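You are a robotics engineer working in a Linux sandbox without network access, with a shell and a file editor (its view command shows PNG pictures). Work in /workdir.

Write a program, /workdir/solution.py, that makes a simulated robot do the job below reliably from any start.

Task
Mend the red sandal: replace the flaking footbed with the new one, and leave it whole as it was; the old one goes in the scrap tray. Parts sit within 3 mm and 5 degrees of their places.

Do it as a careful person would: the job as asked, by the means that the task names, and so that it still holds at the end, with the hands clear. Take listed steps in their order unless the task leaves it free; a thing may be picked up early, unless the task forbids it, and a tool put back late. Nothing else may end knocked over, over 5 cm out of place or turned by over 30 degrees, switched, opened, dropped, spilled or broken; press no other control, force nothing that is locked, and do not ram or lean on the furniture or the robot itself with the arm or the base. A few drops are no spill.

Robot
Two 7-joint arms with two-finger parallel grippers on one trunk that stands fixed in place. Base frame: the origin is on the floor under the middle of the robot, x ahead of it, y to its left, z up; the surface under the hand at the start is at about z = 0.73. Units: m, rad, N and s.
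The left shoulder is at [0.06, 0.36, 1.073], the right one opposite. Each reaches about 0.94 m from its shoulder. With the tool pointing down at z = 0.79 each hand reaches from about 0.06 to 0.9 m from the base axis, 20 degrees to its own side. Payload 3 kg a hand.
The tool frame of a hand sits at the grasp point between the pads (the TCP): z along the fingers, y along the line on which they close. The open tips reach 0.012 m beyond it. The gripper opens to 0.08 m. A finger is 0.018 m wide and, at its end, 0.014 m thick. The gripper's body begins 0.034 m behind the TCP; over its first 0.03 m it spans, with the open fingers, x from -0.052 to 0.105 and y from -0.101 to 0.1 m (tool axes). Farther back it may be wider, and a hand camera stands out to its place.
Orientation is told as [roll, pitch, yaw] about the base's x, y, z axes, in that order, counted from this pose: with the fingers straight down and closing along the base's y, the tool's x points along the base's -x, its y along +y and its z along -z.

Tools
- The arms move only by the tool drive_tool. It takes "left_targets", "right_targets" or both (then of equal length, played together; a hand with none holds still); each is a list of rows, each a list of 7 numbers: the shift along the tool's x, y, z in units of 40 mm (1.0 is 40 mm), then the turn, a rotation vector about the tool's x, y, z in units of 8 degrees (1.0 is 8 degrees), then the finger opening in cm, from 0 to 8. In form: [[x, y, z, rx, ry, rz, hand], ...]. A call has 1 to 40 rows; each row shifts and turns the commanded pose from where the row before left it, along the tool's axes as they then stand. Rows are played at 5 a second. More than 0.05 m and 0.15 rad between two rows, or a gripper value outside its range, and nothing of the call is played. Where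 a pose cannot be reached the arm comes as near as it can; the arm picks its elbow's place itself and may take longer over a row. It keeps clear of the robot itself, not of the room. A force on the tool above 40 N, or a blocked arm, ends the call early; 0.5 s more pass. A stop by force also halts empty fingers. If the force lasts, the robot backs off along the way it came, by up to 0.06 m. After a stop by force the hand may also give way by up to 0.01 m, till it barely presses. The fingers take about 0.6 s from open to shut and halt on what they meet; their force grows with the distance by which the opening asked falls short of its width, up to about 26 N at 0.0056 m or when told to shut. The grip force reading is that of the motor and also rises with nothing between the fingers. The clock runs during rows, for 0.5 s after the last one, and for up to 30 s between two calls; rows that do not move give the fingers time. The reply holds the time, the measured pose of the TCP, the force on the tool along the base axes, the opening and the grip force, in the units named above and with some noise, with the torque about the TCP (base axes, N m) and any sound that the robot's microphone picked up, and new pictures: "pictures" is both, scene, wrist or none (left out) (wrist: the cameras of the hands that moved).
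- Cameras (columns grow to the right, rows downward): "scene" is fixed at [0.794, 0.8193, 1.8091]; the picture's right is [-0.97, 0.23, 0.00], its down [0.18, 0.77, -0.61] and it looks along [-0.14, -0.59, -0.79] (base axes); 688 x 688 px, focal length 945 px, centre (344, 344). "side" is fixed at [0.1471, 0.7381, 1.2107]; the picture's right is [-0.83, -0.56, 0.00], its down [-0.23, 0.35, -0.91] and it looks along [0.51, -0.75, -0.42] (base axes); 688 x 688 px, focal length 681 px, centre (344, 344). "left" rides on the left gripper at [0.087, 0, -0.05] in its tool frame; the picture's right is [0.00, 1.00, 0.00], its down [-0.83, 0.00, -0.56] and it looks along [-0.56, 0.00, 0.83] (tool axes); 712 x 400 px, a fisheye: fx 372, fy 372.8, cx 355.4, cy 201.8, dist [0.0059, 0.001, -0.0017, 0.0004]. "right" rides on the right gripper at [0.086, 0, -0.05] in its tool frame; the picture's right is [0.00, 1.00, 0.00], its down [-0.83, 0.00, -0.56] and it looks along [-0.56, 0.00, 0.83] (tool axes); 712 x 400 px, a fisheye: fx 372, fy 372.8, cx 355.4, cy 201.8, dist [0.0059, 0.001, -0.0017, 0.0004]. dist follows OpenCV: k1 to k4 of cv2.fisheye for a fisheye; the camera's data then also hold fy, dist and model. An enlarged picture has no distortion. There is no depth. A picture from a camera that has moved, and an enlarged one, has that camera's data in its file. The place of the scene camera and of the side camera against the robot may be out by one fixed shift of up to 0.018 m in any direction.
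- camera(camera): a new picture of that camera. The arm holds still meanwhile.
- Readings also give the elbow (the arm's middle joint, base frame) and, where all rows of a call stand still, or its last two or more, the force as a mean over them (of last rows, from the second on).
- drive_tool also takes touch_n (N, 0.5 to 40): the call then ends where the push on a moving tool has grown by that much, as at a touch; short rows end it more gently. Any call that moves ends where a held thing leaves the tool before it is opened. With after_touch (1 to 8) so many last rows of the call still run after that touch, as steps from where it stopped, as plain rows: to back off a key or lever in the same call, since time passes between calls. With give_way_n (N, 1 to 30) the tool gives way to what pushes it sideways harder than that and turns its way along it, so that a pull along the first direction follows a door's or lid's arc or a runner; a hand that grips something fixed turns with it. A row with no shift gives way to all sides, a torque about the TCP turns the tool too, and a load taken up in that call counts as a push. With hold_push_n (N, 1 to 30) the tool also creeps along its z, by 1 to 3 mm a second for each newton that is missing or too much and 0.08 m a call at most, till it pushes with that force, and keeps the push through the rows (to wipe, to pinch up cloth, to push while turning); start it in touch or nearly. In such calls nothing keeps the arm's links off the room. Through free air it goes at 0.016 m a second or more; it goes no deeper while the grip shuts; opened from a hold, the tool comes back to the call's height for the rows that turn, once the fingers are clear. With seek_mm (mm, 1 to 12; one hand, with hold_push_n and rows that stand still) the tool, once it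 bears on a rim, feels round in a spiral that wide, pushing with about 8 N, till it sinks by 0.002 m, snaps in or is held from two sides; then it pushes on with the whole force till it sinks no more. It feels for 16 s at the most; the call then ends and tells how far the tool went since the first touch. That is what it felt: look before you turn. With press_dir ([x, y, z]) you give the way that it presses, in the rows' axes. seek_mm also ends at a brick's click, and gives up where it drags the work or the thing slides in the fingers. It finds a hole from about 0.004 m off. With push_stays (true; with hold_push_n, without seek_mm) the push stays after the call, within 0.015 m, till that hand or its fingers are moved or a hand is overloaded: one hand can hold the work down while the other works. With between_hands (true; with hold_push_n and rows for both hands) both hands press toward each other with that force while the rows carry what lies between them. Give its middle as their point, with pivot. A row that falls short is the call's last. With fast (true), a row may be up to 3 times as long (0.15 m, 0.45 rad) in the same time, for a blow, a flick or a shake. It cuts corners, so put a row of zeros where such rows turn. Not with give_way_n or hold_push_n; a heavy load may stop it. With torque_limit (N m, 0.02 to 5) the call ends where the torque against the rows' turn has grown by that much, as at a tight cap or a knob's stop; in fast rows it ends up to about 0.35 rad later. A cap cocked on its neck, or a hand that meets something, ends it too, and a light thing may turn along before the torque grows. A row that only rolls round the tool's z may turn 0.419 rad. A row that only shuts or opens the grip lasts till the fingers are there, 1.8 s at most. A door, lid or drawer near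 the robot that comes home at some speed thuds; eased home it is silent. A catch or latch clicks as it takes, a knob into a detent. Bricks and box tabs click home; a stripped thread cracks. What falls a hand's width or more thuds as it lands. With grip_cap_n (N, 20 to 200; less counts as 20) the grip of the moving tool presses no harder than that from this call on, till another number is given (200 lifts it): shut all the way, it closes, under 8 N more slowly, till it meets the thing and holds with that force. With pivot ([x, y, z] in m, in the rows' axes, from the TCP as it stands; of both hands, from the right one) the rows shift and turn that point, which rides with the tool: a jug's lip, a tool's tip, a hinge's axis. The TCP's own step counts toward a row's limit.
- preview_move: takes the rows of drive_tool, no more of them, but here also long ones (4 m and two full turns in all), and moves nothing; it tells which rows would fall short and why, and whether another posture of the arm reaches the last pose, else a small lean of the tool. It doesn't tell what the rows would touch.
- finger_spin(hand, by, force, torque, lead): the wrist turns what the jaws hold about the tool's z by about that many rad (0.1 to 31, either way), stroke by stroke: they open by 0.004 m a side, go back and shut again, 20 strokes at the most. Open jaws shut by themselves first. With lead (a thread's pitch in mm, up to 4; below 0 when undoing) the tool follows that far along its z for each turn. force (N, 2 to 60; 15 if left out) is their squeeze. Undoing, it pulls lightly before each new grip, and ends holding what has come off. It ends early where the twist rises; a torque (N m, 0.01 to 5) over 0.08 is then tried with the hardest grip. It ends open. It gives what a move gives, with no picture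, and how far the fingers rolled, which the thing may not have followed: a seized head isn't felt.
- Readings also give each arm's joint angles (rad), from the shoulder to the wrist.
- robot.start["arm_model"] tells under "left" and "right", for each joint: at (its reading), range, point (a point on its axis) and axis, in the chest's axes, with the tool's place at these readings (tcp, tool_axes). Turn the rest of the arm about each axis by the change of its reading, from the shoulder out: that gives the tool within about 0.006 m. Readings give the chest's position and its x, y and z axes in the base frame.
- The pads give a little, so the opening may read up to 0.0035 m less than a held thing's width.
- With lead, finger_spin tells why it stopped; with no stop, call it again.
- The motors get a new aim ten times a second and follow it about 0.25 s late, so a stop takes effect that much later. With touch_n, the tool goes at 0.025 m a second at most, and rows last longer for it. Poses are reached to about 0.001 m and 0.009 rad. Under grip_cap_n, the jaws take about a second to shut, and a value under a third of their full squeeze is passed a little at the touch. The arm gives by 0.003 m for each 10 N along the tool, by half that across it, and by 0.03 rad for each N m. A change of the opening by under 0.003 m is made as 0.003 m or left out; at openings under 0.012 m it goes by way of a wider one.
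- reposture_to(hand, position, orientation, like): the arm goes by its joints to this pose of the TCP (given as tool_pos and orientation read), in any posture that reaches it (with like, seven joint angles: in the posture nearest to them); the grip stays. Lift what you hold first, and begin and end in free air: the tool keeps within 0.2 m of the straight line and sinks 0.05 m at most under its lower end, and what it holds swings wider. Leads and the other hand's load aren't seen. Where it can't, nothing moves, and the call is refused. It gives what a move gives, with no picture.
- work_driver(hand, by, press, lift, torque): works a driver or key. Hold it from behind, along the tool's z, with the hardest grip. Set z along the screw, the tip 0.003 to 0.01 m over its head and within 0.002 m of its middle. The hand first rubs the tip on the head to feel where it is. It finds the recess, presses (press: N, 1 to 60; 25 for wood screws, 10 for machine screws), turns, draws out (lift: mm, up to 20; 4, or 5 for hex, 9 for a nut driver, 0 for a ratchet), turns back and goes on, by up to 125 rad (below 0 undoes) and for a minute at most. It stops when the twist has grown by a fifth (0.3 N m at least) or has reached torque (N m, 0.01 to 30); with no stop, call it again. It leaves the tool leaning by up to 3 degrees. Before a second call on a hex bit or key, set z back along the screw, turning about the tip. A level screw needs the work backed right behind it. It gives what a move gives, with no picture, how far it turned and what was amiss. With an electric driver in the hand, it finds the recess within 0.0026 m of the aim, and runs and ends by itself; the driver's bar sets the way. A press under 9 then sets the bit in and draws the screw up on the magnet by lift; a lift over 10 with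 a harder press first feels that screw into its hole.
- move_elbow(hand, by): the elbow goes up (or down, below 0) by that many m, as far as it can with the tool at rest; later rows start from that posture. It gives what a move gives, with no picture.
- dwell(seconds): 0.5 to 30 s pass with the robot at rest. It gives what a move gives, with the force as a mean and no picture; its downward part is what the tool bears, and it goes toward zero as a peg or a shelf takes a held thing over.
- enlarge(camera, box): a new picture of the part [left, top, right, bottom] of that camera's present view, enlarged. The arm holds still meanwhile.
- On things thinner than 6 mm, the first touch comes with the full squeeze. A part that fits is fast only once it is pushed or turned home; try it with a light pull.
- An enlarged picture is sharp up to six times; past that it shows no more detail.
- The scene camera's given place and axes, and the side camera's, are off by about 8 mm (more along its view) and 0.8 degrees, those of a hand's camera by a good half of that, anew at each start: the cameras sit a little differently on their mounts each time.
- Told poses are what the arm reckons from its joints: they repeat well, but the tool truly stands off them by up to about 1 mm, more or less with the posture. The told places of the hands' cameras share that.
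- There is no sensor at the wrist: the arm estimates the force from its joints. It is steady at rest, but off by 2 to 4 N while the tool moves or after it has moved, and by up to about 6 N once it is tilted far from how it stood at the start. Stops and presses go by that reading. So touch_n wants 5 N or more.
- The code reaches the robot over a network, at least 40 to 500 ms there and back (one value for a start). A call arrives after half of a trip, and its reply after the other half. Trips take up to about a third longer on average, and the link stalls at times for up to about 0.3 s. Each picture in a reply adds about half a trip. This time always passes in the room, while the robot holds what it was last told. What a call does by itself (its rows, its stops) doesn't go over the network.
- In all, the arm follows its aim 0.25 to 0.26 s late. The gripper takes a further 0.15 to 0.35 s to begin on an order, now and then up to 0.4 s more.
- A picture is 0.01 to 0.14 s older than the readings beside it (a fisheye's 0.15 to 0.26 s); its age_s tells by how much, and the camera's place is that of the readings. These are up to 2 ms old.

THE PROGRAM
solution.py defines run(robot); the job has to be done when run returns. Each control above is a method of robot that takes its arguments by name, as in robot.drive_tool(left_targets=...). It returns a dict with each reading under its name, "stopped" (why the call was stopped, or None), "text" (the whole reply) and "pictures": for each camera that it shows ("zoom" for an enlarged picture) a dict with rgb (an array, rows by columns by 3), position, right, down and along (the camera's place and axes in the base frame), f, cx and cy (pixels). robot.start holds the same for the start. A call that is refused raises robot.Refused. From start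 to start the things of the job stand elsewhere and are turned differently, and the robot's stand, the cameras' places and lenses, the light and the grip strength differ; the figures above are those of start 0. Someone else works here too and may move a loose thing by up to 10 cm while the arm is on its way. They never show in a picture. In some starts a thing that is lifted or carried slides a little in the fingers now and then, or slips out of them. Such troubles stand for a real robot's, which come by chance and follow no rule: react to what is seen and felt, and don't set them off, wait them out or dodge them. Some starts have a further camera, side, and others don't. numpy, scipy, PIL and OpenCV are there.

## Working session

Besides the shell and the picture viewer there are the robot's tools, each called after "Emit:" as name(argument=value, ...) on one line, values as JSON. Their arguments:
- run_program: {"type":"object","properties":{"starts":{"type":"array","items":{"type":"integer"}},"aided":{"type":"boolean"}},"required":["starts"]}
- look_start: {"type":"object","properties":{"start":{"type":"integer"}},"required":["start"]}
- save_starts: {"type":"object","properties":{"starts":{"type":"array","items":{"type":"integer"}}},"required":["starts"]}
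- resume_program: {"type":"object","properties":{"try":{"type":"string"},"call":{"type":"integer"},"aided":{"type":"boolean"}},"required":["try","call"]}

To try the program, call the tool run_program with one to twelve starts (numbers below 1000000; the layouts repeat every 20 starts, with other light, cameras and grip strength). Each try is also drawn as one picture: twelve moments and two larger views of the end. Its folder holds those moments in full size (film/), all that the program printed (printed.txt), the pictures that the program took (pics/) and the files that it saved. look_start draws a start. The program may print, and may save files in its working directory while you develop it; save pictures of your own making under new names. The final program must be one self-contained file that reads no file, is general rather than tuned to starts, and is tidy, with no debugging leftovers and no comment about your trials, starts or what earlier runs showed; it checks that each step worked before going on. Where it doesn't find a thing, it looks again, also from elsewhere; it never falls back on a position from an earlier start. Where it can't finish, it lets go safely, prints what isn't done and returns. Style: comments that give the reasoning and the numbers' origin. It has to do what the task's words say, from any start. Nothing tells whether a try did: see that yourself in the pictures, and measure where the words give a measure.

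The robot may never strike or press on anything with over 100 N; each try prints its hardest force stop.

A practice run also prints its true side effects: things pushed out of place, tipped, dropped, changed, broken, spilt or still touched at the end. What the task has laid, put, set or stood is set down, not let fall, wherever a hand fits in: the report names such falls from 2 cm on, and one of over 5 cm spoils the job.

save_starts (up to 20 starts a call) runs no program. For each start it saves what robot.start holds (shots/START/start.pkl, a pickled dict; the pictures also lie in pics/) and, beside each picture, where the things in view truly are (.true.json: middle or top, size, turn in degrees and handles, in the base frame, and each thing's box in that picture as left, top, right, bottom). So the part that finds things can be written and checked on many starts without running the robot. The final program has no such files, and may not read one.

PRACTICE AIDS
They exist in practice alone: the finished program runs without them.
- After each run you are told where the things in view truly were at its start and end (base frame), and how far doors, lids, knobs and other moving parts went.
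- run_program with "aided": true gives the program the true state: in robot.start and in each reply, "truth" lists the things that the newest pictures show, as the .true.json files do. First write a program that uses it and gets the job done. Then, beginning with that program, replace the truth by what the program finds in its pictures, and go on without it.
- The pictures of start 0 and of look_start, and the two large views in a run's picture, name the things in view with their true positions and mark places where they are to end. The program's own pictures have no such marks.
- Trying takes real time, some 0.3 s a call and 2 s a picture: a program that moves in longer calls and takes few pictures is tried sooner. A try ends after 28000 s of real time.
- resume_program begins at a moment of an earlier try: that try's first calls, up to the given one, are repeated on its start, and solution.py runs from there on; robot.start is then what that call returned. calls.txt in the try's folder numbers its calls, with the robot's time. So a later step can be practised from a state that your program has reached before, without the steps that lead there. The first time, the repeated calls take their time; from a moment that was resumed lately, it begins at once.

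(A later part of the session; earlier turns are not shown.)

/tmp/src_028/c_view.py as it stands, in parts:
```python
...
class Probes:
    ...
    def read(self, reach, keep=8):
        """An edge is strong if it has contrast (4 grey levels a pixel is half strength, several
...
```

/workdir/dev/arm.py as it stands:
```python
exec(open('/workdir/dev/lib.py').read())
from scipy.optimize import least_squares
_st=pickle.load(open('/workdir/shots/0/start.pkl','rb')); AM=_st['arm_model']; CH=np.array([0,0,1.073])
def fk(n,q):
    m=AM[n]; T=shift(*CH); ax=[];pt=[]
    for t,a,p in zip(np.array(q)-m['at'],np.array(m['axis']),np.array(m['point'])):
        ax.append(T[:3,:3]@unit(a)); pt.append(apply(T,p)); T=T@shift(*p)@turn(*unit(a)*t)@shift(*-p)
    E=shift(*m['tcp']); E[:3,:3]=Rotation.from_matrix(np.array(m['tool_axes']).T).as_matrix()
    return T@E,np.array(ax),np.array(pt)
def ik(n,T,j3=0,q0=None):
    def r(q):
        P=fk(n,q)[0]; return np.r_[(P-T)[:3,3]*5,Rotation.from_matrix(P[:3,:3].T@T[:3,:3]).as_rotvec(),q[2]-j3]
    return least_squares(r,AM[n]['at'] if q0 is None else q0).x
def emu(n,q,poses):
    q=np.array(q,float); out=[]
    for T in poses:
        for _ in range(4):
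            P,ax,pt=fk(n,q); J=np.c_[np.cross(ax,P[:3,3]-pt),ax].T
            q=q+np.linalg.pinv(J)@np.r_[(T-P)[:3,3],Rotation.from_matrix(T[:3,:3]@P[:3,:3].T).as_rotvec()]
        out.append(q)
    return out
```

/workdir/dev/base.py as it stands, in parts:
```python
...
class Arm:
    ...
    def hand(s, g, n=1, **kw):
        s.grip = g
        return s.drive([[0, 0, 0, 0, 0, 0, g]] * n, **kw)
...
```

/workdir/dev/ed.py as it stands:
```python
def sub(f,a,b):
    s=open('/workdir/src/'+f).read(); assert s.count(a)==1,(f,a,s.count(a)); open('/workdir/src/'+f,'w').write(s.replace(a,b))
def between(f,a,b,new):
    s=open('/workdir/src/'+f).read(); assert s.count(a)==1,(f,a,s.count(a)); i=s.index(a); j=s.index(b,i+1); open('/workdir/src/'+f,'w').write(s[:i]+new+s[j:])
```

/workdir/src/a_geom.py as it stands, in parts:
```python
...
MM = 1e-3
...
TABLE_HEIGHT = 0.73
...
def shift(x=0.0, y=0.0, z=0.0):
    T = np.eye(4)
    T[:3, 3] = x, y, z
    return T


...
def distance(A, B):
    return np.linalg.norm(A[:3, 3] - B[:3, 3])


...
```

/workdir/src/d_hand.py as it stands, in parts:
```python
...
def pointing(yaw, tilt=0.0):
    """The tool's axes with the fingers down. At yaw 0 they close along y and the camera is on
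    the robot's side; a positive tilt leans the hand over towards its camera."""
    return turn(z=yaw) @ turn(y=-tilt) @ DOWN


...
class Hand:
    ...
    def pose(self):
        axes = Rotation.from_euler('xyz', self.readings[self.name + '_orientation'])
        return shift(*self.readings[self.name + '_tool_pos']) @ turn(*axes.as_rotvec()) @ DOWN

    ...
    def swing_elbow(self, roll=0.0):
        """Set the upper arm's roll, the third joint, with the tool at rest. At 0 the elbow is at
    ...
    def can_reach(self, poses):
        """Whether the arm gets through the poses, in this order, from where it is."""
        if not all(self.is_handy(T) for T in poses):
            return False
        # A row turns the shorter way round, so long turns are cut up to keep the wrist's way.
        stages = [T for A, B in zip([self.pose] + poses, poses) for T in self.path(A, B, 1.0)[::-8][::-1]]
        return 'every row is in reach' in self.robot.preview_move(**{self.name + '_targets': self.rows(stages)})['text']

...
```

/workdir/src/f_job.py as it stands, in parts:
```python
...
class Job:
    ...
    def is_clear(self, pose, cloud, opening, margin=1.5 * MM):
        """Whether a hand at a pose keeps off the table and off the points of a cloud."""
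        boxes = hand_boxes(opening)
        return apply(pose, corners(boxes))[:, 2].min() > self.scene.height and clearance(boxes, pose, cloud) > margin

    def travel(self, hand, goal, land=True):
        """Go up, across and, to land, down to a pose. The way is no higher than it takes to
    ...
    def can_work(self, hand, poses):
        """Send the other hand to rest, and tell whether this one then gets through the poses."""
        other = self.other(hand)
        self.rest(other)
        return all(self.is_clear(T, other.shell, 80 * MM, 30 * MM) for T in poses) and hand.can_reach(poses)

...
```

```bash
cd /workdir; cat src/d_hand.py; cat src/e_scene.py
```

```text
# ---------------------------------------------------------------------------------------------
# The hands
# ---------------------------------------------------------------------------------------------

DOWN = turn(y=np.pi)
FINGERTIP = 12 * MM
# All joints but the third, which rolls the upper arm.
BUT_ROLL = np.arange(7) != 2


class Setback(Exception):
    """A step did not go as planned."""


class Cramped(Setback):
    """No hand fits where it would have to go."""


def pointing(yaw, tilt=0.0):
    """The tool's axes with the fingers down. At yaw 0 they close along y and the camera is on
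    the robot's side; a positive tilt leans the hand over towards its camera."""
    return turn(z=yaw) @ turn(y=-tilt) @ DOWN


def aimed(point, yaw, elevation, reach):
    """The tool pose from which its camera looks down at a point."""
    axes = pointing(yaw, np.arcsin(MOUNT[2, 2]) - elevation)
    return shift(*point) @ axes @ shift(*-apply(MOUNT, [0, 0, reach]))


def raised(T, height):
    return shift(z=height) @ T


def hand_boxes(opening):
    """The room that a hand takes up, as (low corner, high corner) in the tool frame, from the
    gripper's description and from pictures of it. All but the fingers get 4 mm to spare."""
    g = opening / MM / 2
    finger = np.array([[(-9, g, -6), (9, g + 14, 12)],
                       [(-9, g + 8, -20), (9, g + 26, -6)],
                       [(-10, g + 14, -34), (10, g + 36, -20)]])
    body = [(-20, -101, -110), (20, 101, -34)]
    side_box = [(-52, -16, -82), (-20, 16, -46)]
    camera = [(20, -13, -100), (109, 13, -49)]
    wrist = [(-55, -55, -300), (55, 55, -105)]
    rest = np.array([body, side_box, camera, wrist]) + [[-4], [4]]
    return np.concatenate([finger, np.sort(finger * [1, -1, 1], axis=1), rest]) * MM


def corners(boxes):
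    return np.concatenate([boxes[:, np.array(k), [0, 1, 2]] for k in np.ndindex(2, 2, 2)])


def clearance(boxes, pose, points):
    """The least distance between boxes at a pose and a cloud of points."""
    local = apply(inv(pose), points)
    near = ((local > boxes.min((0, 1)) - 0.05) & (local < boxes.max((0, 1)) + 0.05)).all(1)
    local = local[near, None]
    outside = np.maximum(np.maximum(boxes[:, 0] - local, local - boxes[:, 1]), 0)
    return np.sqrt((outside ** 2).sum(2).min(initial=0.05 ** 2))


class Arm:
    """The chain of seven joints, as the robot describes it, in the chest's frame."""

    def __init__(self, model):
        self.at, self.axes, self.points = (np.array(model[key]) for key in ('at', 'axis', 'point'))
        self.limits = np.transpose(model['range'])
        self.tool = shift(*model['tcp']) @ turn(*Rotation.from_matrix(np.transpose(model['tool_axes'])).as_rotvec())

    def chain(self, joints):
        """The tool's pose, and each joint's axis and a point on it; the fourth is the elbow."""
        T, axes, points = np.eye(4), [], []
        for turned, axis, point in zip(joints - self.at, self.axes, self.points):
            axes.append(T[:3, :3] @ axis)
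            points.append(apply(T, point))
            T = T @ shift(*point) @ turn(*axis * turned) @ shift(*-point)
        return T @ self.tool, np.array(axes), np.array(points)

    def is_bound(self, joints, margin):
        """Whether a joint is near a stop, or the forearm has rolled by more than 100 degrees: the
        wrist is then turning over, and comes to its stops on most straight ways."""
        return np.min([joints - self.limits[0], self.limits[1] - joints]) < margin or abs(joints[4]) > 100 * DEG

    def solve(self, joints, goal, free=1):
        """The least change of the free joints that takes the tool to a pose nearby.
        With all of them free, that is also how the arm itself follows a row."""
        for _ in range(3):
            T, axes, points = self.chain(joints)
            miss = np.r_[(goal - T)[:3, 3], Rotation.from_matrix(goal[:3, :3] @ T[:3, :3].T).as_rotvec()]
            slopes = np.c_[np.cross(axes, T[:3, 3] - points), axes].T * free
            joints = joints + np.linalg.pinv(slopes, 0.01) @ miss
        return joints


class Hand:
    """One arm with its gripper and camera. Both hands share the latest readings."""

    def __init__(self, robot, readings, name):
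        self.robot, self.readings, self.name = robot, readings, name
        self.side = 1 if name == 'left' else -1
        self.arm, self.camera = Arm(robot.start['arm_model'][name]), Camera()
        self.chest = self.pose @ inv(self.arm.chain(self.joints)[0])
        self.opening = 80 * MM
        # The wrist turns about 155 degrees either way from this yaw.
        self.easy_yaw = -self.side * 60 * DEG
        # The part in the fingers, and its pose in the tool frame.
        self.load, self.hold = None, None
        self.sounds = ''

    @property
    def pose(self):
        axes = Rotation.from_euler('xyz', self.readings[self.name + '_orientation'])
        return shift(*self.readings[self.name + '_tool_pos']) @ turn(*axes.as_rotvec()) @ DOWN

    @property
    def joints(self):
        return np.array(self.readings[self.name + '_joint angles'])

    @property
    def gap(self):
        return self.readings[self.name + '_finger_gap']

    @property
    def bearing(self):
        """The upward force on the tool."""
        return self.readings[self.name + '_ft_force'][2]

    @property
    def shell(self):
        """Points along the edges of the room that the hand takes up, as an obstacle for the other."""
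        edges = [np.linspace(*corners(box[None]).reshape(2, 4, 3), 8) for box in hand_boxes(self.opening)]
        return apply(self.pose, np.reshape(edges, (-1, 3)))

    def note(self, reply):
        self.readings.update(reply)
        self.sounds += ''.join(line for line in reply['text'].splitlines() if line.startswith('heard'))

    def angles(self, T):
        """Roll, pitch and yaw, the yaw counted within the wrist's range."""
        roll, pitch, yaw = Rotation.from_matrix((T @ DOWN)[:3, :3]).as_euler('xyz')
        return np.array([roll, pitch, wrap(yaw, self.easy_yaw)])

    def path(self, A, B, stride=45 * MM):
        """Poses on the straight way from A to B, within a row's limits of each other."""
        a, b = self.angles(A), self.angles(B)
        n = int(max(distance(A, B) / stride, abs(b - a).sum() / 0.14)) + 1
        return [shift(*(A + k * (B - A))[:3, 3]) @ turn(*Rotation.from_euler('xyz', a + k * (b - a)).as_rotvec()) @ DOWN
                for k in np.arange(1, n + 1) / n]

    def rows(self, poses):
        steps = [inv(A) @ B for A, B in zip([self.pose] + poses, poses)]
        return [[*(T[:3, 3] / (40 * MM)).tolist(),
                 *(Rotation.from_matrix(T[:3, :3]).as_rotvec() / (8 * DEG)).tolist(),
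                 float(self.opening * 100)] for T in steps]

    def drive(self, poses, **options):
        """Go through the poses and come to rest. Returns whether something stopped the hand."""
        rows = self.rows(poses + poses[-1:])
        for first in range(0, len(rows), 40):
            self.note(self.robot.drive_tool(**{self.name + '_targets': rows[first:first + 40]}, **options))
            if self.readings['stopped']:
                return True
        return False

    def elbow_out(self, joints):
        """How far the elbow stands out beyond the shoulder, towards where a wall may be."""
        points = self.arm.chain(joints)[2]
        return self.side * (points[3, 1] - points[0, 1])

    def until_elbow_strays(self, poses):
        """How many of the poses the arm passes till its upper arm has rolled too far: with the
        elbow 15 mm out, or past 0.7 rad, from where it gets hard to bring back."""
        joints = self.joints
        most = max(0.7, abs(joints[2]) + 0.15)
        for count, T in enumerate(poses, 1):
            joints = self.arm.solve(joints, inv(self.chest) @ T)
            if abs(joints[2]) > (0.2 if self.elbow_out(joints) > 15 * MM else most):
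                break
        return count

    def follow(self, poses):
        """Drive through free air. The arm lands within a few mm, so more than 10 mm is a miss."""
        while poses:
            count = self.until_elbow_strays(poses)
            goal = poses[count - 1]
            if self.drive(poses[:count]):
                raise Setback(f'the {self.name} hand was stopped ({self.readings["stopped"]})')
            if distance(self.pose, goal) > 10 * MM or angle(self.pose, goal) > 4 * DEG:
                raise Setback(f'the {self.name} hand fell short')
            poses = poses[count:]
            if poses:
                self.swing_elbow()
                poses = self.path(self.pose, poses[0]) + poses[1:]

    def move(self, *goals, stride=45 * MM):
        """Go straight from goal to goal. The arm lags 0.25 s, so it waits two rows at a corner."""
        poses = []
        for A, B in zip((self.pose,) + goals, goals):
            if distance(A, B) + angle(A, B) > 1e-6:
                poses += poses[-1:] * 2 + self.path(A, B, stride)
        self.follow(poses or [self.pose])

    def settle(self, goal, within):
        """Take out what the joints' friction leaves over from a move; turns count at 80 mm."""
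        for _ in range(3):
            if max(distance(self.pose, goal), 0.08 * angle(self.pose, goal)) > within:
                self.move(goal)

    def creep(self, goal, slow=6 * MM):
        """Go on to a pose unless something is touched; returns whether something was. A stop
        comes 0.25 s late, so the last stretch goes in rows of 1.5 mm."""
        share = 1 - min(slow / max(distance(self.pose, goal), 1e-9), 1)
        near = goal.copy()
        near[:3, 3] = (self.pose + share * (goal - self.pose))[:3, 3]
        return self.drive(self.path(self.pose, near, 4 * MM) + self.path(near, goal, 1.5 * MM), touch_n=7)

    def press(self, force, depth, until=None):
        """Push straight down in steps of 1.2 mm (4 N at the most, as the arm gives) until the
        force has grown by that much or a sound is heard. Returns how far the force has grown."""
        idle = self.bearing
        for _ in range(round(depth / (1.2 * MM))):
            stopped = self.drive([raised(self.pose, -1.2 * MM)])
            if stopped or self.bearing - idle >= force or (until and until in self.sounds):
                break
        return self.bearing - idle

    def set_fingers(self, opening):
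        self.opening = opening
        self.note(self.robot.drive_tool(**{self.name + '_targets': self.rows([self.pose])}))

    def reposture(self, pose, like):
        """Go by the joints to a pose, in the posture nearest to the given one."""
        self.note(self.robot.reposture_to(hand=self.name, position=pose[:3, 3].tolist(),
                                          orientation=wrap(self.angles(pose)).tolist(), like=like.tolist()))

    def swing_elbow(self, roll=0.0):
        """Set the upper arm's roll, the third joint, with the tool at rest. At 0 the elbow is at
        its highest, at 0.5 rad some 6 cm further out. The arm goes by its joints; in stages of
        about 0.3 rad that keeps the tool within 4 mm of its place."""
        pose, like = self.pose, self.joints
        with suppress(self.robot.Refused):
            for stage in np.linspace(like[2], roll, int(abs(roll - like[2]) / 0.03) + 2):
                like = self.arm.solve(np.r_[like[:2], stage, like[3:]], inv(self.chest) @ pose, free=BUT_ROLL)
                if self.arm.is_bound(like, 0.1):
                    break
                if abs(like - self.joints).max() > (0.15 if stage == roll else 0.28):
                    self.reposture(pose, like)

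    def unwind(self):
        """Get an arm that is bound out of it by its joints: the elbow opens by 0.5 rad, which
        lifts the hand some 0.2 m, and from there the arm takes its first posture."""
        if self.arm.is_bound(self.joints, 0.05):
            for like in (self.joints - 0.5 * np.eye(7)[3], self.arm.at):
                with suppress(self.robot.Refused):
                    self.reposture(self.chest @ self.arm.chain(like)[0], like)

    def is_handy(self, pose):
        """Whether the arm has an easy posture for a pose. Close to the body the elbow folds up and
        moves out, and a hand that leans towards the shoulder bends the wrist backwards."""
        joints = self.arm.at * BUT_ROLL
        for T in self.path(self.chest @ self.arm.tool, pose, 0.1):
            joints = self.arm.solve(joints, inv(self.chest) @ T, free=BUT_ROLL)
        return not self.arm.is_bound(joints, 0.15) and self.elbow_out(joints) < 30 * MM and joints[5] > -0.1

    def can_reach(self, poses):
        """Whether the arm gets through the poses, in this order, from where it is."""
        if not all(self.is_handy(T) for T in poses):
            return False
        # A row turns the shorter way round, so long turns are cut up to keep the wrist's way.
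        stages = [T for A, B in zip([self.pose] + poses, poses) for T in self.path(A, B, 1.0)[::-8][::-1]]
        return 'every row is in reach' in self.robot.preview_move(**{self.name + '_targets': self.rows(stages)})['text']

    def look(self, mesh=None, pose=None):
        """Take a picture, and an enlarged one as well of a small mesh at that pose."""
        picture = self.robot.camera(camera=self.name)['pictures'][self.name]
        views = [View(picture, self.camera, self.pose[:3, 3], self.gap)]
        if mesh is not None and mesh.radius < 30 * MM:
            centre = apply(pose, mesh.centre)
            half = min(picture['f'] * (mesh.radius + 15 * MM) / np.linalg.norm(centre - views[0].pose[:3, 3]), 190)
            u, v = np.clip(views[0].project(centre), half, np.array(picture['rgb'].shape[1::-1]) - half)
            reply = self.robot.enlarge(camera=self.name, box=[int(u - half), int(v - half), int(u + half), int(v + half)])
            views.append(View(reply['pictures']['zoom'], self.camera, self.pose[:3, 3], self.gap))
        return views
# ---------------------------------------------------------------------------------------------
# What is where
# ---------------------------------------------------------------------------------------------

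def grips(contact, yaws, tilts, depths):
    """Tool poses in a part's frame, best first. The pads bear on the contact (mm), and the
    fingertips reach beyond it by one of the depths (mm)."""
    return [shift(*np.array(contact) * MM) @ pointing(yaw * DEG, tilt * DEG) @ shift(z=depth * MM - FINGERTIP)
            for tilt in tilts for depth in depths for yaw in yaws]


class Thing:
    """A shape and its pose. A part has also a seat on the sole, grips, its width in them (mm),
    and the angles about its y axis at which it may lie if it topples."""

    def __init__(self, name, mesh, symmetry=1, seat=None, grips=(), width=0, falls=()):
        self.name, self.mesh, self.symmetry = name, mesh, symmetry
        self.seat, self.grips, self.width = seat, grips, width * MM
        self.rests = [np.eye(4)] + [mesh.toppled(fall * DEG) for fall in falls]
        self.pose, self.lost = None, False

    @property
    def opening(self):
        """8 mm of room beside each pad cover the errors of sight and of the arm many times."""
        return min(self.width + 16 * MM, 80 * MM)

    @property
    def centre(self):
        return apply(self.pose, self.mesh.centre)

    @property
    def round(self):
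        return self.symmetry > 2


class Scene:
    """The things of the job, which of them sit on the sole, and what else is on the table."""

    def __init__(self):
        def seat(x, y, z, yaw=0):
            return shift(x * MM, y * MM, z * MM) @ turn(z=yaw * DEG)

        all_round = sorted(range(-150, 181, 30), key=abs)
        # Sole and stand are cut away under a footbed's waist, so the fingers can reach below it
        # there. The shallow grips are for a footbed that has fallen.
        waist = grips((-22, -3.5, 2.5), (0, 180), (0,), (9, 4, 1.5, 0.5))
        self.old, self.new = (Thing(name, Mesh(footbed_solids(paint), 2), 1, seat(0, 0, SOLE_TOP), waist, 61)
                              for name, paint in (('the old footbed', BROWN), ('the new footbed', CREAM)))
        self.pad = Thing('the heel pad', Mesh([lathe(PAD_PROFILE, BLUE, n=32)], 1.5, creases=True), 12,
                         seat(-90, 0, SOLE_TOP), grips((0, 0, 9), all_round, (0, 20), (2.5,)), 34, (90, 180))
        self.toe = Thing('the toe strap', Mesh(toe_strap_solids(), 1.5), 2,
                         seat(55, 0, FOOTBED_TOP), grips((0, 0, 39), (90, -90), (0, 20, -20), (10,)), 37.5)
        self.ankle = Thing('the ankle strap', Mesh(ankle_strap_solids(), 1.5), 1,
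                           seat(-78, 0, FOOTBED_TOP), grips((-4, 0, 58), (0, 180), (0, 20, -20), (6,)), 64.5, (80, -90))
        # A cap's first grip leans outwards, since the straps stand 10 to 15 mm from it.
        cap = Mesh([lathe(CAP_PROFILE, [[BLANK]] + [[BRASS]] * 6)], 1, creases=True)
        self.caps = [Thing(f'the {"left" if y > 0 else "right"} {"front" if x > 0 else "rear"} cap', cap, 12,
                           seat(x, y, TAB_TOP, -90 * np.sign(y)), grips((0, 0, 6), all_round, (18, 0), (1.5,)), 13, (90, 130, 180))
                     for x, y in POSTS]
        self.sandal = Thing('the sandal', None)
        self.tray = Thing('the scrap tray', Mesh(tray_solids(), 4), 2)
        self.parts = [self.old, self.new, self.pad, self.toe, self.ankle] + self.caps
        self.seated = [part for part in self.parts if part is not self.new]
        self._assemblies = {}
        self.update_sandal()
        self.height = TABLE_HEIGHT
        # The new footbed's first pose. The stand under it stays there and is no wider.
        self.stand = None
        self.taken, self.fixtures = np.zeros((0, 2)), np.zeros((0, 3))

    def assembly(self, *without):
        """The sole with the parts that sit on it, as one mesh."""
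        parts = tuple(part for part in self.parts if part in self.seated and part not in without)
        if parts not in self._assemblies:
            solids = [moved(solid, *part.seat[:3, 3] / MM) for part in parts for solid in part.mesh.solids]
            self._assemblies[parts] = Mesh(sole_solids() + solids, 2)
        return self._assemblies[parts]

    def update_sandal(self):
        """Its shape follows from the parts on it. It is held by the toe strap, or else by the
        footbed; both drag the sole along by its posts."""
        sandal = self.sandal
        sandal.mesh, sandal.grips = self.assembly(), []
        for handle in (self.old, self.new, self.toe):
            if handle in self.seated:
                sandal.grips, sandal.width = [handle.seat @ grip for grip in handle.grips[:2]], handle.width

    def put(self, thing, pose):
        """Note where a thing is; the sandal takes its parts along."""
        thing.pose = pose
        if thing is self.sandal:
            for part in self.seated:
                part.pose = pose @ part.seat

    def set_seated(self, part, seated):
        self.seated = [other for other in self.seated if other is not part] + ([part] if seated else [])
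        self.update_sandal()
        self.put(self.sandal, self.sandal.pose)

    def misfit(self, part):
        """How far a part is from its seat: a distance and an angle."""
        seat = self.sandal.pose @ part.seat
        return distance(part.pose, seat), lean(inv(seat) @ part.pose) if part.round else angle(part.pose, seat)

    def sits_right(self, part):
        """The task allows 3 mm and 5 degrees; 1 mm and 2 degrees of that go to the measurement."""
        off, turned = self.misfit(part)
        return off < 2 * MM and turned < 3 * DEG

    def is_fast(self, part):
        """Whether a part is a cap so far down on its post that it may have clicked."""
        return part in self.caps and self.misfit(part)[0] < 4 * MM

    def is_scrapped(self):
        """Whether the old footbed lies flat, all of it inside the tray's rim and below it."""
        points = apply(inv(self.tray.pose) @ self.old.pose, self.old.mesh.vertices)
        return (abs(points) < TRAY_RIM).all()

    def grounded(self, mesh, pose):
        """Views from above tell a height to 4 mm only. What is that near the table, or the
        tray's floor 4 mm over it, lies on it."""
        in_tray = (abs(apply(inv(self.tray.pose) @ pose, mesh.centre)[:2]) < TRAY_RIM[:2]).all()
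        gap = apply(pose, mesh.vertices)[:, 2].min() - self.height - 4 * MM * in_tray
        return raised(pose, -gap) if abs(gap) < 5 * MM else pose

    def shapes(self, *without):
        """Mesh and pose of everything known, less some things."""
        shapes = [(thing.mesh, thing.pose) for thing in self.parts + [self.tray] if thing not in self.seated + list(without)]
        if self.sandal not in without:
            shapes.append((self.assembly(*without), self.sandal.pose))
        return [(mesh, pose) for mesh, pose in shapes if pose is not None]

    def cloud(self, without=None):
        """Points on everything that a hand could hit, less one thing."""
        stand = [] if self.stand is None else [(self.new.mesh, raised(self.stand, -5 * MM))]
        return np.vstack([self.fixtures] + [apply(pose, mesh.cloud) for mesh, pose in self.shapes(without) + stand])

    def room(self, without=None):
        """A function that gives, for points, how far the bare table reaches around each."""
        tree = cKDTree(np.vstack([self.taken, self.cloud(without)[:, :2]]))
        return lambda points: tree.query(points[..., :2], distance_upper_bound=0.1)[0].clip(0, 0.1)

    def map_table(self, views):
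        """Mark where no view shows bare table and no known thing lies. Beyond the table's near
        edge that is a wall or the leaflet, whose face rises 2.75 to 1 up to 0.265 m."""
        cell = 5 * MM
        x, y = np.meshgrid(np.arange(0.15, 1.15, cell), np.arange(-0.8, 0.8, cell), indexing='ij')
        cells = np.stack([x, y, np.full_like(x, self.height)], -1)
        self.fixtures = np.zeros((0, 3))
        bare = cKDTree(self.cloud()[:, :2]).query(cells[..., :2], distance_upper_bound=0.1)[0] < 10 * MM
        for view in views:
            bare |= pick_up(view.colour(TABLE) * view.unblocked(), view.project(cells), outside=0) > 0.6
        # Joints and scuffs in the planks are narrower than 25 mm, and so are green specks elsewhere.
        for operation in (cv2.MORPH_CLOSE, cv2.MORPH_OPEN):
            bare = cv2.morphologyEx(bare.astype(np.uint8), operation, np.ones((5, 5)))
        patches = cv2.connectedComponents(bare)[1]
        bare = patches == np.bincount(patches[bare > 0]).argmax()
        self.taken = cells[~bare][:, :2]
        edge = np.percentile(x[bare.argmax(0), 0][abs(y[0]) < 0.35], 90)
        tops = np.minimum(3 * (x - np.maximum.accumulate(np.where(bare, x, -1), axis=0)), 0.275)
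        rim = ~bare & (x > edge + 0.02) & (cv2.dilate(bare.astype(np.uint8), np.ones((41, 41))) > 0)
        rim[1::2] = rim[:, 1::2] = False
        self.fixtures = np.vstack([(cells + (tops - drop)[..., None] * UP)[rim & (tops > drop)]
                                   for drop in np.arange(0, 0.275, 0.035)])
```

```bash
cd /workdir; ls runs | tail -8; cat runs/032_start14/printed.txt | head -30; cat dev/mock.py | head -120
```

```text
031_start3
031_start9
032_start12
032_start14
032_start15
032_start19
032_start4
032_start6
Setback: induced slip.
Setback: the fingers missed the left front cap.
Setback: the right hand finds no clear way.
Setback: the right hand fell short.
Setback: the right hand fell short.
Setback: the right hand fell short.
Not done: take off the left front cap, take off the right rear cap, take off the right front cap, take off the ankle strap, take off the toe strap, take off the heel pad, throw out the old footbed, put on the new footbed, put on the heel pad, put on the toe strap, put on the ankle strap, put on the right front cap, put on the right rear cap, put on the left front cap, put on the left rear cap, put back the sandal
# control-flow test with a perfect robot and no real pictures after the survey
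exec(open('/workdir/dev/arm.py').read())
exec(compile(open('/workdir/src/f_job.py').read(),'f_job','exec'))
class Mock:
    class Refused(Exception): pass
    def __init__(s,k):
        s.start=pickle.load(open(f'/workdir/shots/{k}/start.pkl','rb')); s.rd=dict(s.start); s.n=0; s.elb=[]; s.dev=[]
        s.q={n:np.array(s.rd[n+'_joint angles']) for n in ('left','right')}; s.T={n:Hand(s,s.rd,n).pose for n in s.q}
        s.pic=pickle.load(open(f'/workdir/runs/010_start{k}/survey.pkl','rb'))[0][1]; s.faults=[]
    def upd(s,n):
        T=s.T[n]; s.rd[n+'_tool_pos']=T[:3,3].tolist(); s.rd[n+'_orientation']=Rotation.from_matrix((T@DOWN)[:3,:3]).as_euler('xyz').tolist(); s.rd[n+'_joint angles']=s.q[n].tolist()
    def drive_tool(s,**kw):
        s.n+=1; n='left' if 'left_targets' in kw else 'right'; rows=kw[n+'_targets']; assert len(rows)<=40; s.rd['stopped']=None; s.rd['text']=''
        h=getattr(job,n); ps=[]
        for r in rows:
            assert np.linalg.norm(r[:3])*.04<=.05 and np.linalg.norm(r[3:6])*8*DEG<=.15 and 0<=r[6]<=8,r
            s.T[n]=s.T[n]@step(np.r_[np.array(r[:3])*.04,np.array(r[3:6])*8*DEG]); ps.append(s.T[n])
        qs=emu(n,s.q[n],ps[::-2][::-1]); s.q[n]=qs[-1]
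        if n=='right': s.elb.append((min(fk(n,q)[2][3][1] for q in qs),np.round(s.T[n][:3,3],2).tolist()))
        if rows[-1][6]>0: s.rd[n+'_finger_gap']=rows[-1][6]/100
        elif s.rd[n+'_finger_gap']>0 and not h.load:
            fr=sys._getframe(2); s.rd[n+'_finger_gap']=fr.f_locals['part'].width if fr.f_code.co_name=='take_hold' else 0
        s.rd['text']='heard: pop snap'; s.rd[n+'_ft_force']=[0,0,s.rd[n+'_ft_force'][2]+4]
        if s.n in s.faults: s.rd['stopped']='fault'; print('   fault at',s.n,sys._getframe(3).f_code.co_name,sys._getframe(4).f_code.co_name); s.rd[n+'_finger_gap']*=s.n%2
        s.upd(n); return dict(s.rd)
    def preview_move(s,**kw): return dict(text='every row is in reach')
    def reposture_to(s,hand,position,orientation,like):
        q0=s.q[hand]; s.q[hand]=q=ik(hand,s.T[hand],like[2],like); s.upd(hand); P,_,pt=fk(hand,(q+q0)/2)
        s.dev.append((round(distance(P,s.T[hand])*1000,1),round(abs(q-q0).max(),2),round(abs(q-like).max(),2),sys._getframe(2).f_code.co_name,sys._getframe(4).f_code.co_name))
        if hand=='right': s.elb.append((min(pt[3][1],fk(hand,q)[2][3][1]),'repost'))
        return dict(s.rd)
    def camera(s,camera):
        R=(s.T[camera]@MOUNT)[:3,:3]; return dict(pictures={camera:dict(s.pic,right=R[:,0],down=R[:,1],along=R[:,2])})
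    def enlarge(s,camera,box): return dict(pictures=dict(zoom=s.camera(camera)['pictures'][camera]))
_fit,_cal,_det,_sv=fit,calibrate,Job.detect,Job.survey
def fit(mesh,pose,views,*a,**k): return _fit(mesh,pose,views,*a,**k) if getattr(views[0],'real',0) else (pose,0.6)
def calibrate(views,mesh=None,pose=None): return _cal(views) if mesh is None else pose
def _d(self,thing,views,rests,heights,reach=np.inf):
    loose=self.home is not None and thing in self.scene.parts
    if getattr(views[0],'real',0): return _det(self,thing,views,rests,heights,reach)
    if loose and not self.scene.sits_right(thing) and thing.pose[2,3]>0.76:
        return shift(thing.pose[0,3]+0.02,0.16,self.scene.height)@thing.rests[int(thing in self.scene.caps)],0.6
    return thing.pose,0.6
Job.detect=_d
VERB=len(sys.argv)>2
def explained(*a): return 0
_pd=Job.put_down
def _p(self,hand,target):
    VERB and print('     put',hand.name,hand.load.name,np.round(target[:3,3],3),round(heading(target)/DEG),round(lean(target)/DEG)); return _pd(self,hand,target)
Job.put_down=_p
def _s(self):
    _sv(self); vs=[View(c,getattr(self,n).camera,T[:3,3],g) for n,c,T,g in pickle.load(open(f'/workdir/runs/010_start{K}/survey.pkl','rb'))]
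    for v in vs: v.real=1
    return vs
Job.survey=_s
if __name__=='__main__':
    for K in map(int,sys.argv[1].split(',')):
        t=time.time(); r=Mock(K); r.faults=list(map(int,sys.argv[2].split(','))) if sys.argv[2:] else []; job=Job(r); job.mend()
        print(K,r.n,'drives %.0fs'%(time.time()-t),'tray y %.2f'%job.scene.tray.pose[1,3],[(round(e,3),p) for e,p in sorted(r.elb,key=lambda e:e[0])[:3]],len(r.dev),'reposts',sum(d[3]=='follow' for d in r.dev),sorted(r.dev)[-3:])
```

```bash
cd /workdir; cat dev/lg.sh dev/build.sh; cat /tmp/plan3 | head -30; cat dev/mkfault.py | head -40; cat dev/fault.py | head -60
```

```text
#!/bin/bash
# lg.sh run from-pattern n
grep -v 'fit.*detect\|reposture\|gaps\|settle\|clearance\|ELBOW' /workdir/runs/$1/spy.txt | awk -v p="$2" -v k="${4:-1}" '$0~p{c++} c>=k' | cut -c1-${W:-170} | head -$3
#!/bin/bash
cd /workdir
python3 - "$@" <<'P'
import glob,sys
s='\n\n'.join(open(f).read().rstrip('\n')+'\n' for f in sorted(glob.glob('src/[a-z]_*.py')))
for f in sys.argv[1:]: s+=open('dev/'+f+'.py').read()
open('solution.py','w').write(s); compile(s,'solution.py','exec')
P
{12:[('set_aside','right front','drop',0.15,1),('set_aside','toe','drop',0.3,1),('put_on','ankle','drop',0.5,1)],
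15:[('set_aside','toe','drop',0.15,1),('put_on','ankle','drop',0.75,1)],
14:[('set_aside','left front','drop',0.2,1),('set_aside','right front','drop',0.2,1),('put_on','pad','drop',0.6,1)],
19:[('set_aside','left rear','drop',0.15,1),('set_aside','right rear','drop',0.15,1),('put_on','toe','drop',0.7,1)],
4:[('set_aside','right front','drop',0.2,1),('scrap','old','drop',0.8,1),('put_on','left front','drop',0.85,1)],
6:[('set_aside','left front','drop',0.15,1),('set_aside','ankle','drop',0.35,1),('put_on','right front','drop',0.85,1)],
}
import pickle,sys
# plan: {start: [(verb, part, kind, arg, nth)]}
plan=eval(open(sys.argv[1]).read()); out={}
for s,fs in plan.items():
    st=pickle.load(open(f'/workdir/shots/{s}/start.pkl','rb')); out[tuple(round(v,3) for v in list(st['left_tool_pos'])+list(st['right_tool_pos']))]=fs
open('/workdir/dev/fault.py','w').write('\n_PLAN = %r\n'%out+'''
_ins = Job.insist
def _in(self, action, thing):
    if 'plan' not in _S:
        st = self.left.robot.start; k = np.r_[st['left_tool_pos'], st['right_tool_pos']]
        _S['plan'] = list(_PLAN[min(_PLAN, key=lambda q: abs(k - q).max())]); _log('PLAN', _S['plan'])
    _S['step'] = (action.__name__, thing.name); _S['trav'] = 0
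    for f in list(_S['plan']):
        if f[0] == action.__name__ and f[1] in thing.name and f[2] == 'move':
            sc = self.scene; t = [t for t in sc.parts + [sc.sandal, sc.tray] if f[3] in t.name][0]; dx, dy, a = f[4]
            sc.put(t, shift(dx, dy) @ t.pose @ turn(z=a * DEG)); _S['plan'].remove(f); _log('FAULT', f)
    return _ins(self, action, thing)
Job.insist = _in
_fol = Hand.follow
def _f(self, poses):
    if self.load and _sys._getframe(2).f_code.co_name == 'travel':
        _S['trav'] += 1
        for f in _S['plan']:
            if f[0] == _S['step'][0] and f[1] in _S['step'][1] and f[2] == 'drop' and _S['trav'] >= f[4]:
                _S['plan'].remove(f); goal = self.pose[:2, 3] + f[3] * (poses[-1] - self.pose)[:2, 3]
                k = int(np.argmin([np.linalg.norm(T[:2, 3] - goal) - 0.1 * T[2, 3] for T in poses]))
                T = poses[k].copy(); T[:2, 3] = goal
                _fol(self, poses[:k] + self.path(poses[k - 1] if k else self.pose, T)); _log('FAULT', f, np.round((self.pose @ self.hold)[:3, 3], 3))
                self.set_fingers(self.load.opening); self.set_fingers(0); self.look()
                _log('   now', [(t['centre'], t['yaw'], t['tilt']) for t in _S['truth'] if t['name'] == _name(self.load.mesh)])
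                raise Setback('induced slip')
    _fol(self, poses)
Hand.follow = _f
''')

_PLAN = {(0.549, 0.205, 1.061, 0.567, -0.273, 1.015): [('set_aside', 'right front', 'drop', 0.15, 1), ('set_aside', 'toe', 'drop', 0.3, 1), ('put_on', 'ankle', 'drop', 0.5, 1)], (0.521, 0.289, 1.021, 0.514, -0.16, 1.053): [('set_aside', 'toe', 'drop', 0.15, 1), ('put_on', 'ankle', 'drop', 0.75, 1)], (0.524, 0.233, 1.06, 0.576, -0.233, 1.044): [('set_aside', 'left front', 'drop', 0.2, 1), ('set_aside', 'right front', 'drop', 0.2, 1), ('put_on', 'pad', 'drop', 0.6, 1)], (0.526, 0.243, 1.075, 0.677, -0.137, 1.052): [('set_aside', 'left rear', 'drop', 0.15, 1), ('set_aside', 'right rear', 'drop', 0.15, 1), ('put_on', 'toe', 'drop', 0.7, 1)], (0.629, 0.109, 1.026, 0.48, -0.29, 1.009): [('set_aside', 'right front', 'drop', 0.2, 1), ('scrap', 'old', 'drop', 0.8, 1), ('put_on', 'left front', 'drop', 0.85, 1)], (0.646, 0.261, 1.029, 0.613, -0.238, 1.016): [('set_aside', 'left front', 'drop', 0.15, 1), ('set_aside', 'ankle', 'drop', 0.35, 1), ('put_on', 'right front', 'drop', 0.85, 1)]}

_ins = Job.insist
def _in(self, action, thing):
    if 'plan' not in _S:
        st = self.left.robot.start; k = np.r_[st['left_tool_pos'], st['right_tool_pos']]
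        _S['plan'] = list(_PLAN[min(_PLAN, key=lambda q: abs(k - q).max())]); _log('PLAN', _S['plan'])
    _S['step'] = (action.__name__, thing.name); _S['trav'] = 0
    for f in list(_S['plan']):
        if f[0] == action.__name__ and f[1] in thing.name and f[2] == 'move':
            sc = self.scene; t = [t for t in sc.parts + [sc.sandal, sc.tray] if f[3] in t.name][0]; dx, dy, a = f[4]
            sc.put(t, shift(dx, dy) @ t.pose @ turn(z=a * DEG)); _S['plan'].remove(f); _log('FAULT', f)
    return _ins(self, action, thing)
Job.insist = _in
_fol = Hand.follow
def _f(self, poses):
    if self.load and _sys._getframe(2).f_code.co_name == 'travel':
        _S['trav'] += 1
        for f in _S['plan']:
            if f[0] == _S['step'][0] and f[1] in _S['step'][1] and f[2] == 'drop' and _S['trav'] >= f[4]:
                _S['plan'].remove(f); goal = self.pose[:2, 3] + f[3] * (poses[-1] - self.pose)[:2, 3]
                k = int(np.argmin([np.linalg.norm(T[:2, 3] - goal) - 0.1 * T[2, 3] for T in poses]))
                T = poses[k].copy(); T[:2, 3] = goal
                _fol(self, poses[:k] + self.path(poses[k - 1] if k else self.pose, T)); _log('FAULT', f, np.round((self.pose @ self.hold)[:3, 3], 3))
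                self.set_fingers(self.load.opening); self.set_fingers(0); self.look()
                _log('   now', [(t['centre'], t['yaw'], t['tilt']) for t in _S['truth'] if t['name'] == _name(self.load.mesh)])
                raise Setback('induced slip')
    _fol(self, poses)
Hand.follow = _f
```

```bash
cd /workdir; dev/lg.sh 032_start14 'FAULT' 70
```

```text
[100 172s] FAULT ('set_aside', 'left front', 'drop', 0.2, 1) [0.549 0.068 0.782]
[102 175s]   shut left gap 0.0 gf 32.1
[103 175s]    now [([0.553, -0.057, 0.763], -1.0, 0), ([0.541, 0.083, 0.736], 63.0, 180), ([0.439, -0.046, 0.763], -1.0, 0), ([0.445, 0.106, 0.736], -1.0, 0)]
[103 175s]   !! set_aside induced slip
[103 175s] recover ['the left front cap'] real 333
[104 176s]   shut left gap 0.0 gf 32.4
[105 178s] find ['the left front cap'] real 334
[118 194s]   DETECT the left front cap sup 0.46 [0.54  0.083 0.734] err [-0.7  0.3  4.2] yaw -93/63 tilt 0/180
[132 225s]   DETECT the left front cap sup 0.52 [0.541 0.083 0.733] err [-0.4 -0.   2.9] yaw -93/63 tilt 0/180
[132 225s]   fit 127 explained brass cap sup 0.33 moved [-1.2 -0.6  2.7] [-0. -0.  0.] err [-1.6 -0.7  5.6] yaw -93/63 tilt 0/180
[132 225s]   fit 128 explained brass cap sup 0.57 moved [-0.3  0.9  2.6] [-0. -0.  0.] err [-0.7  0.8  5.5] yaw -93/63 tilt 0/180
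[132 225s]   fit 129 explained brass cap sup 0.57 moved [0.7 0.2 2.7] [-0. -0.  0.] err [0.3 0.2 5.5] yaw -93/63 tilt 0/180
[132 225s]   fit 130 explained brass cap sup 0.46 moved [-1.4 -0.9  1.3] [-0.  0.  0.] err [-1.8 -1.   4.3] yaw -93/63 tilt 180/180
[132 225s]   fit 131 explained brass cap sup 0.64 moved [-0.5  1.   0.9] [-0.  0.  0.] err [-0.9  1.   3.9] yaw -93/63 tilt 180/180
[132 225s]   fit 132 explained brass cap sup 0.62 moved [0.8 0.4 0.9] [-0.  0.  0.] err [0.3 0.3 3.9] yaw -93/63 tilt 180/180
[132 225s]   FOUND the left front cap [0.541 0.083 0.742] err [-0.4 -0.   0.4] yaw -93/63 tilt 180/180
[132 225s] make_way ['the left front cap'] real 405
[132 225s] regrip ['the left front cap'] real 405
[135 243s]   regrip by left [ -0. -25. -63.] -> [-0. 62. -0.] [0.466 0.21  0.756]
[139 247s]   fit 133 track brass cap sup 0.72 moved [-0.1 -0.1 -0. ] [-0. -0.  0.] err [-0.5 -0.1  0.3] yaw 117/63 tilt 180/180
[141 253s]   creep left  at [0.538 0.086 0.746] [  0. -25. -63.] off [ 0.2 -0.8 -0.6] F 0.7
[143 256s]   shut left gap 0.0 gf 33.1
[143 256s]   !! regrip the fingers missed the left front cap
[143 256s]   !! make_way the fingers missed the left front cap
[143 256s]   !! recover the fingers missed the left front cap
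[143 256s] recover ['the left front cap'] real 424
[144 258s] find ['the left front cap'] real 425
[161 277s]   DETECT the left front cap sup 0.74 [0.594 0.111 0.733] err [-0.5  0.1  2.8] yaw 116/63 tilt 5/180
[175 304s]   DETECT the left front cap sup 0.52 [0.594 0.111 0.734] err [-0.2  0.3  3.5] yaw 115/63 tilt 0/180
[175 304s]   fit 238 explained brass cap sup 0.35 moved [-0.8 -0.6  2.5] [ 0. -0. -0.] err [-1.  -0.3  6. ] yaw 115/63 tilt 0/180
[175 304s]   fit 239 explained brass cap sup 0.50 moved [-0.6  0.8  2.3] [ 0. -0. -0.] err [-0.7  1.1  5.9] yaw 115/63 tilt 0/180
[175 304s]   fit 240 explained brass cap sup 0.58 moved [0.7 0.1 2.4] [ 0. -0. -0.] err [0.6 0.4 5.9] yaw 115/63 tilt 0/180
[175 304s]   fit 241 explained brass cap sup 0.48 moved [-1.  -1.   1.2] [-0. -0. -0.] err [-1.2 -0.7  4.8] yaw 115/63 tilt 180/180
[175 304s]   fit 242 explained brass cap sup 0.60 moved [-0.8  0.9  0.7] [-0. -0. -0.] err [-0.9  1.2  4.3] yaw 115/63 tilt 180/180
[175 304s]   fit 243 explained brass cap sup 0.63 moved [0.8 0.3 0.7] [-0. -0. -0.] err [0.6 0.6 4.3] yaw 115/63 tilt 180/180
[175 304s]   FOUND the left front cap [0.594 0.111 0.742] err [-0.2  0.3  0.4] yaw 115/63 tilt 180/180
[175 304s] make_way ['the left front cap'] real 485
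[175 304s] regrip ['the left front cap'] real 485
[176 304s]     preview: left hand would fall short: row 7 (row 7: the arm is stretched; short by 0.017 m and 0.0 rad; no clear posture reaches the last pose from here; it
[178 318s]   regrip by left [  0. -25. -65.] -> [-0. 62. 90.] [0.55  0.171 0.756]
[182 322s]   fit 244 track brass cap sup 0.66 moved [ 0.2 -0.3  0.1] [-0. -0.  0.] err [-0.   0.   0.4] yaw -65/63 tilt 180/180
[184 329s]   creep left  at [0.592 0.116 0.747] [  0. -25. -65.] off [-0.4  0.1  0.5] F -1.1
[185 330s]   shut left gap 12.5 gf 42.1
[189 341s]   fit 245 see_hold brass cap sup 0.50 moved [-0.1 -0.2  0.1] [ 0.   1.2 -0. ] err [-0.7  1.1  0.3] yaw 90/-178 tilt 92/93
[189 341s]   fit 246 see_hold brass cap sup 0.60 moved [-3.7 -0.1  2.8] [ 0.1  5.1 -0.1] err [-0.9  0.4 -3.7] yaw 90/-178 tilt 88/93
[190 344s]   creep left  at [0.55  0.174 0.755] [-0. 57. 90.] off [ 0.2 -0.9  0.1] F -0.5
[194 347s] find ['the left front cap'] real 524
[209 364s]   DETECT the left front cap sup 0.53 [0.541 0.154 0.736] err [-2.1  0.8  1.1] yaw 155/138 tilt 69/130
[221 391s]   DETECT the left front cap sup 0.58 [0.541 0.155 0.736] err [-2.7  0.9  1.6] yaw 165/138 tilt 66/130
[221 391s]   FOUND the left front cap [0.541 0.155 0.736] err [-2.7  0.9  1.9] yaw 165/138 tilt 66/130
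[221 391s] make_way ['the left front cap'] real 590
[221 391s] regrip ['the left front cap'] real 590
[223 409s]   regrip by right [  2.  45. 166.] -> [  0. -21.   0.] [0.55  0.165 0.742]
[227 416s]   fit 351 track brass cap sup 0.64 moved [-0.7 -0.9 -0.1] [-0. -0.  0.] err [-3.3  0.1  1.8] yaw 165/138 tilt 66/130
[229 423s]   creep right  at [0.528 0.158 0.748] [  3.  45. 166.] off [ 1.2 -0.3  0.8] F 1.8
[231 425s]   shut right gap 11.9 gf 42.1
[232 428s]   !! regrip the right hand finds no clear way
[232 428s]   !! make_way the right hand finds no clear way
[232 428s]   !! recover the right hand finds no clear way
[232 428s] recover ['the left front cap'] real 619
[233 429s]   shut right gap 11.9 gf 42.2
[233 429s] unload ['right'] real 620
[235 429s]     ['right hand out of reach, approached as far as the arm can: row 7 (row 7: the arm would meet the other arm; short by 0.031 m and 0.0 rad)']
[236 432s]     ['right hand out of reach, approached as far as the arm can: row 2 (row 2: the arm would meet the other arm; short by 0.029 m and 0.0 rad)']
[236 434s]   !! unload the right hand fell short
[236 434s]   !! recover the right hand fell short
[236 434s] recover ['the left front cap'] real 629
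[237 435s]   shut right gap 11.9 gf 41.6
[237 435s] unload ['right'] real 630
[238 435s]     preview: right hand would fall short: row 1, 2 (row 1: the arm would meet the other arm; short by 0.01 m and 0.035 rad; another posture of the arm reaches 
```

```bash
cd /workdir; cat > /tmp/e.py <<'E'
exec(open('dev/ed.py').read())
between('f_job.py','    def can_work(self, hand, poses):','    # ----- seeing','''    def can_work(self, hand, poses):
        """Send the other hand to rest, and tell whether this one then gets through the poses."""
        other = self.other(hand)
        self.rest(other, high=max(other.side * T[1, 3] for T in poses) > 0.13)
        return all(self.is_clear(T, other.shell, 80 * MM, 30 * MM) for T in poses) and hand.can_reach(poses)

    def rest(self, hand, high=False):
        """Take an idle hand straight ahead of its shoulder, which keeps its elbow in. Where the other
        is to work on this side, it goes so high that the other's wrist, 0.3 m long, fits under it."""
        homes = [shift(0.57, hand.side * 0.34, TABLE_HEIGHT + height) @ pointing(hand.easy_yaw)
                 for height in (0.28, 0.43)[high:]]
        if min(distance(hand.pose, home) for home in homes) > 0.02:
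            self.travel(hand, homes[0])
            hand.swing_elbow()

''')
E
cat dev/ed.py; python3 /tmp/e.py; sed -n 55,80p src/f_job.py
```

```text
def sub(f,a,b):
    s=open('/workdir/src/'+f).read(); assert s.count(a)==1,(f,a,s.count(a)); open('/workdir/src/'+f,'w').write(s.replace(a,b))
def between(f,a,b,new):
    s=open('/workdir/src/'+f).read(); assert s.count(a)==1,(f,a,s.count(a)); i=s.index(a); j=s.index(b,i+1); open('/workdir/src/'+f,'w').write(s[:i]+new+s[j:])
                return hand.move(A, B, goal if land else B)
        raise Setback(f'the {hand.name} hand finds no clear way')

    def can_work(self, hand, poses):
        """Send the other hand to rest, and tell whether this one then gets through the poses."""
        other = self.other(hand)
        self.rest(other, high=max(other.side * T[1, 3] for T in poses) > 0.13)
        return all(self.is_clear(T, other.shell, 80 * MM, 30 * MM) for T in poses) and hand.can_reach(poses)

    def rest(self, hand, high=False):
        """Take an idle hand straight ahead of its shoulder, which keeps its elbow in. Where the other
        is to work on this side, it goes so high that the other's wrist, 0.3 m long, fits under it."""
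        homes = [shift(0.57, hand.side * 0.34, TABLE_HEIGHT + height) @ pointing(hand.easy_yaw)
                 for height in (0.28, 0.43)[high:]]
        if min(distance(hand.pose, home) for home in homes) > 0.02:
            self.travel(hand, homes[0])
            hand.swing_elbow()

    # ----- seeing

    def look(self, hand, thing=None):
        """Views from where the hand is, with a closer one of a thing that is small."""
        if hand.load:
            self.scene.put(hand.load, hand.pose @ hand.hold)
        return hand.look(thing.mesh, thing.pose) if thing else hand.look()
```

```bash
cd /workdir; cat > /tmp/e.py <<'E'
exec(open('dev/ed.py').read())
sub('f_job.py','high=max(other.side * T[1, 3] for T in poses) > 0.13)','high=any(other.side * T[1, 3] > 0.13 for T in poses))')
E
python3 /tmp/e.py; cat > dev/mock3.py <<'E'
src=open('/workdir/dev/mock.py').read()
a,b=src.split("if __name__=='__main__':")
exec(a)
_r=Job.rest
def _rr(self,hand,high=False):
    z=hand.pose[2,3]; _r(self,hand,high)
    if high and abs(z-hand.pose[2,3])>0.02: print('   high',hand.name,sys._getframe(2).f_code.co_name,sys._getframe(3).f_code.co_name)
Job.rest=_rr
exec("if 1:"+b)
E
nproc; for k in 0,1,2 3,4,5 6,7,8 9,10,11; do (python3 dev/mock3.py $k > /tmp/m_$k.txt 2>&1 &) ; done; sleep 200; cat /tmp/m_*,*.txt | cut -c1-200
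```

```text
2
```

```bash
sleep 120; cat /tmp/m_*,*.txt | cut -c1-200; pgrep -fa mock3 | head
```

```text
Done.
0 244 drives 74s tray y -0.20 [(np.float64(-0.368), [0.57, -0.34, 1.01]), (np.float64(-0.364), [0.57, -0.34, 1.01]), (np.float64(-0.363), [0.57, -0.34, 1.01])] 34 reposts 0 [(np.float64(3.6), np.float
Done.
1 242 drives 75s tray y -0.38 [(np.float64(-0.364), [0.57, -0.34, 1.01]), (np.float64(-0.362), 'repost'), (np.float64(-0.361), [0.57, -0.34, 1.01])] 32 reposts 0 [(np.float64(2.3), np.float64(0.24), n
Done.
2 244 drives 65s tray y -0.23 [(np.float64(-0.369), [0.57, -0.34, 1.01]), (np.float64(-0.363), [0.57, -0.34, 1.01]), (np.float64(-0.362), [0.57, -0.34, 1.01])] 34 reposts 0 [(np.float64(3.1), np.float
Done.
3 241 drives 77s tray y -0.25 [(np.float64(-0.37), [0.57, -0.34, 1.01]), (np.float64(-0.363), [0.57, -0.34, 1.01]), (np.float64(-0.361), 'repost')] 25 reposts 0 [(np.float64(3.2), np.float64(0.28), np
   high right choose slide
Done.
4 244 drives 67s tray y -0.36 [(np.float64(-0.37), [0.57, -0.34, 1.16]), (np.float64(-0.364), 'repost'), (np.float64(-0.363), [0.57, -0.34, 1.01])] 35 reposts 0 [(np.float64(2.2), np.float64(0.24), np
Done.
5 244 drives 62s tray y -0.32 [(np.float64(-0.369), [0.57, -0.34, 1.01]), (np.float64(-0.362), [0.57, -0.34, 1.01]), (np.float64(-0.36), [0.57, -0.34, 1.01])] 26 reposts 0 [(np.float64(4.0), np.float6
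Done.
6 244 drives 73s tray y -0.25 [(np.float64(-0.369), [0.57, -0.34, 1.01]), (np.float64(-0.363), [0.57, -0.34, 1.01]), (np.float64(-0.362), [0.57, -0.34, 1.01])] 34 reposts 0 [(np.float64(1.8), np.float
Done.
7 243 drives 82s tray y -0.37 [(np.float64(-0.379), [0.46, -0.22, 0.95]), (np.float64(-0.371), 'repost'), (np.float64(-0.368), [0.57, -0.34, 1.01])] 32 reposts 0 [(np.float64(2.9), np.float64(0.29), n
Done.
8 241 drives 57s tray y -0.22 [(np.float64(-0.364), [0.57, -0.34, 1.01]), (np.float64(-0.362), [0.57, -0.34, 1.01]), (np.float64(-0.362), [0.41, -0.24, 1.06])] 26 reposts 0 [(np.float64(2.1), np.float
Done.
9 243 drives 71s tray y -0.33 [(np.float64(-0.361), [0.57, -0.34, 1.01]), (np.float64(-0.361), [0.57, -0.34, 1.01]), (np.float64(-0.36), [0.57, -0.34, 1.01])] 30 reposts 0 [(np.float64(2.2), np.float6
Done.
10 240 drives 63s tray y -0.22 [(np.float64(-0.365), [0.57, -0.34, 1.01]), (np.float64(-0.364), [0.57, -0.34, 1.01]), (np.float64(-0.363), [0.57, -0.34, 1.01])] 29 reposts 0 [(np.float64(2.1), np.floa
Done.
11 243 drives 73s tray y -0.31 [(np.float64(-0.371), [0.57, -0.34, 1.01]), (np.float64(-0.362), 'repost'), (np.float64(-0.361), [0.57, -0.34, 1.01])] 36 reposts 0 [(np.float64(2.2), np.float64(0.24), 
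```

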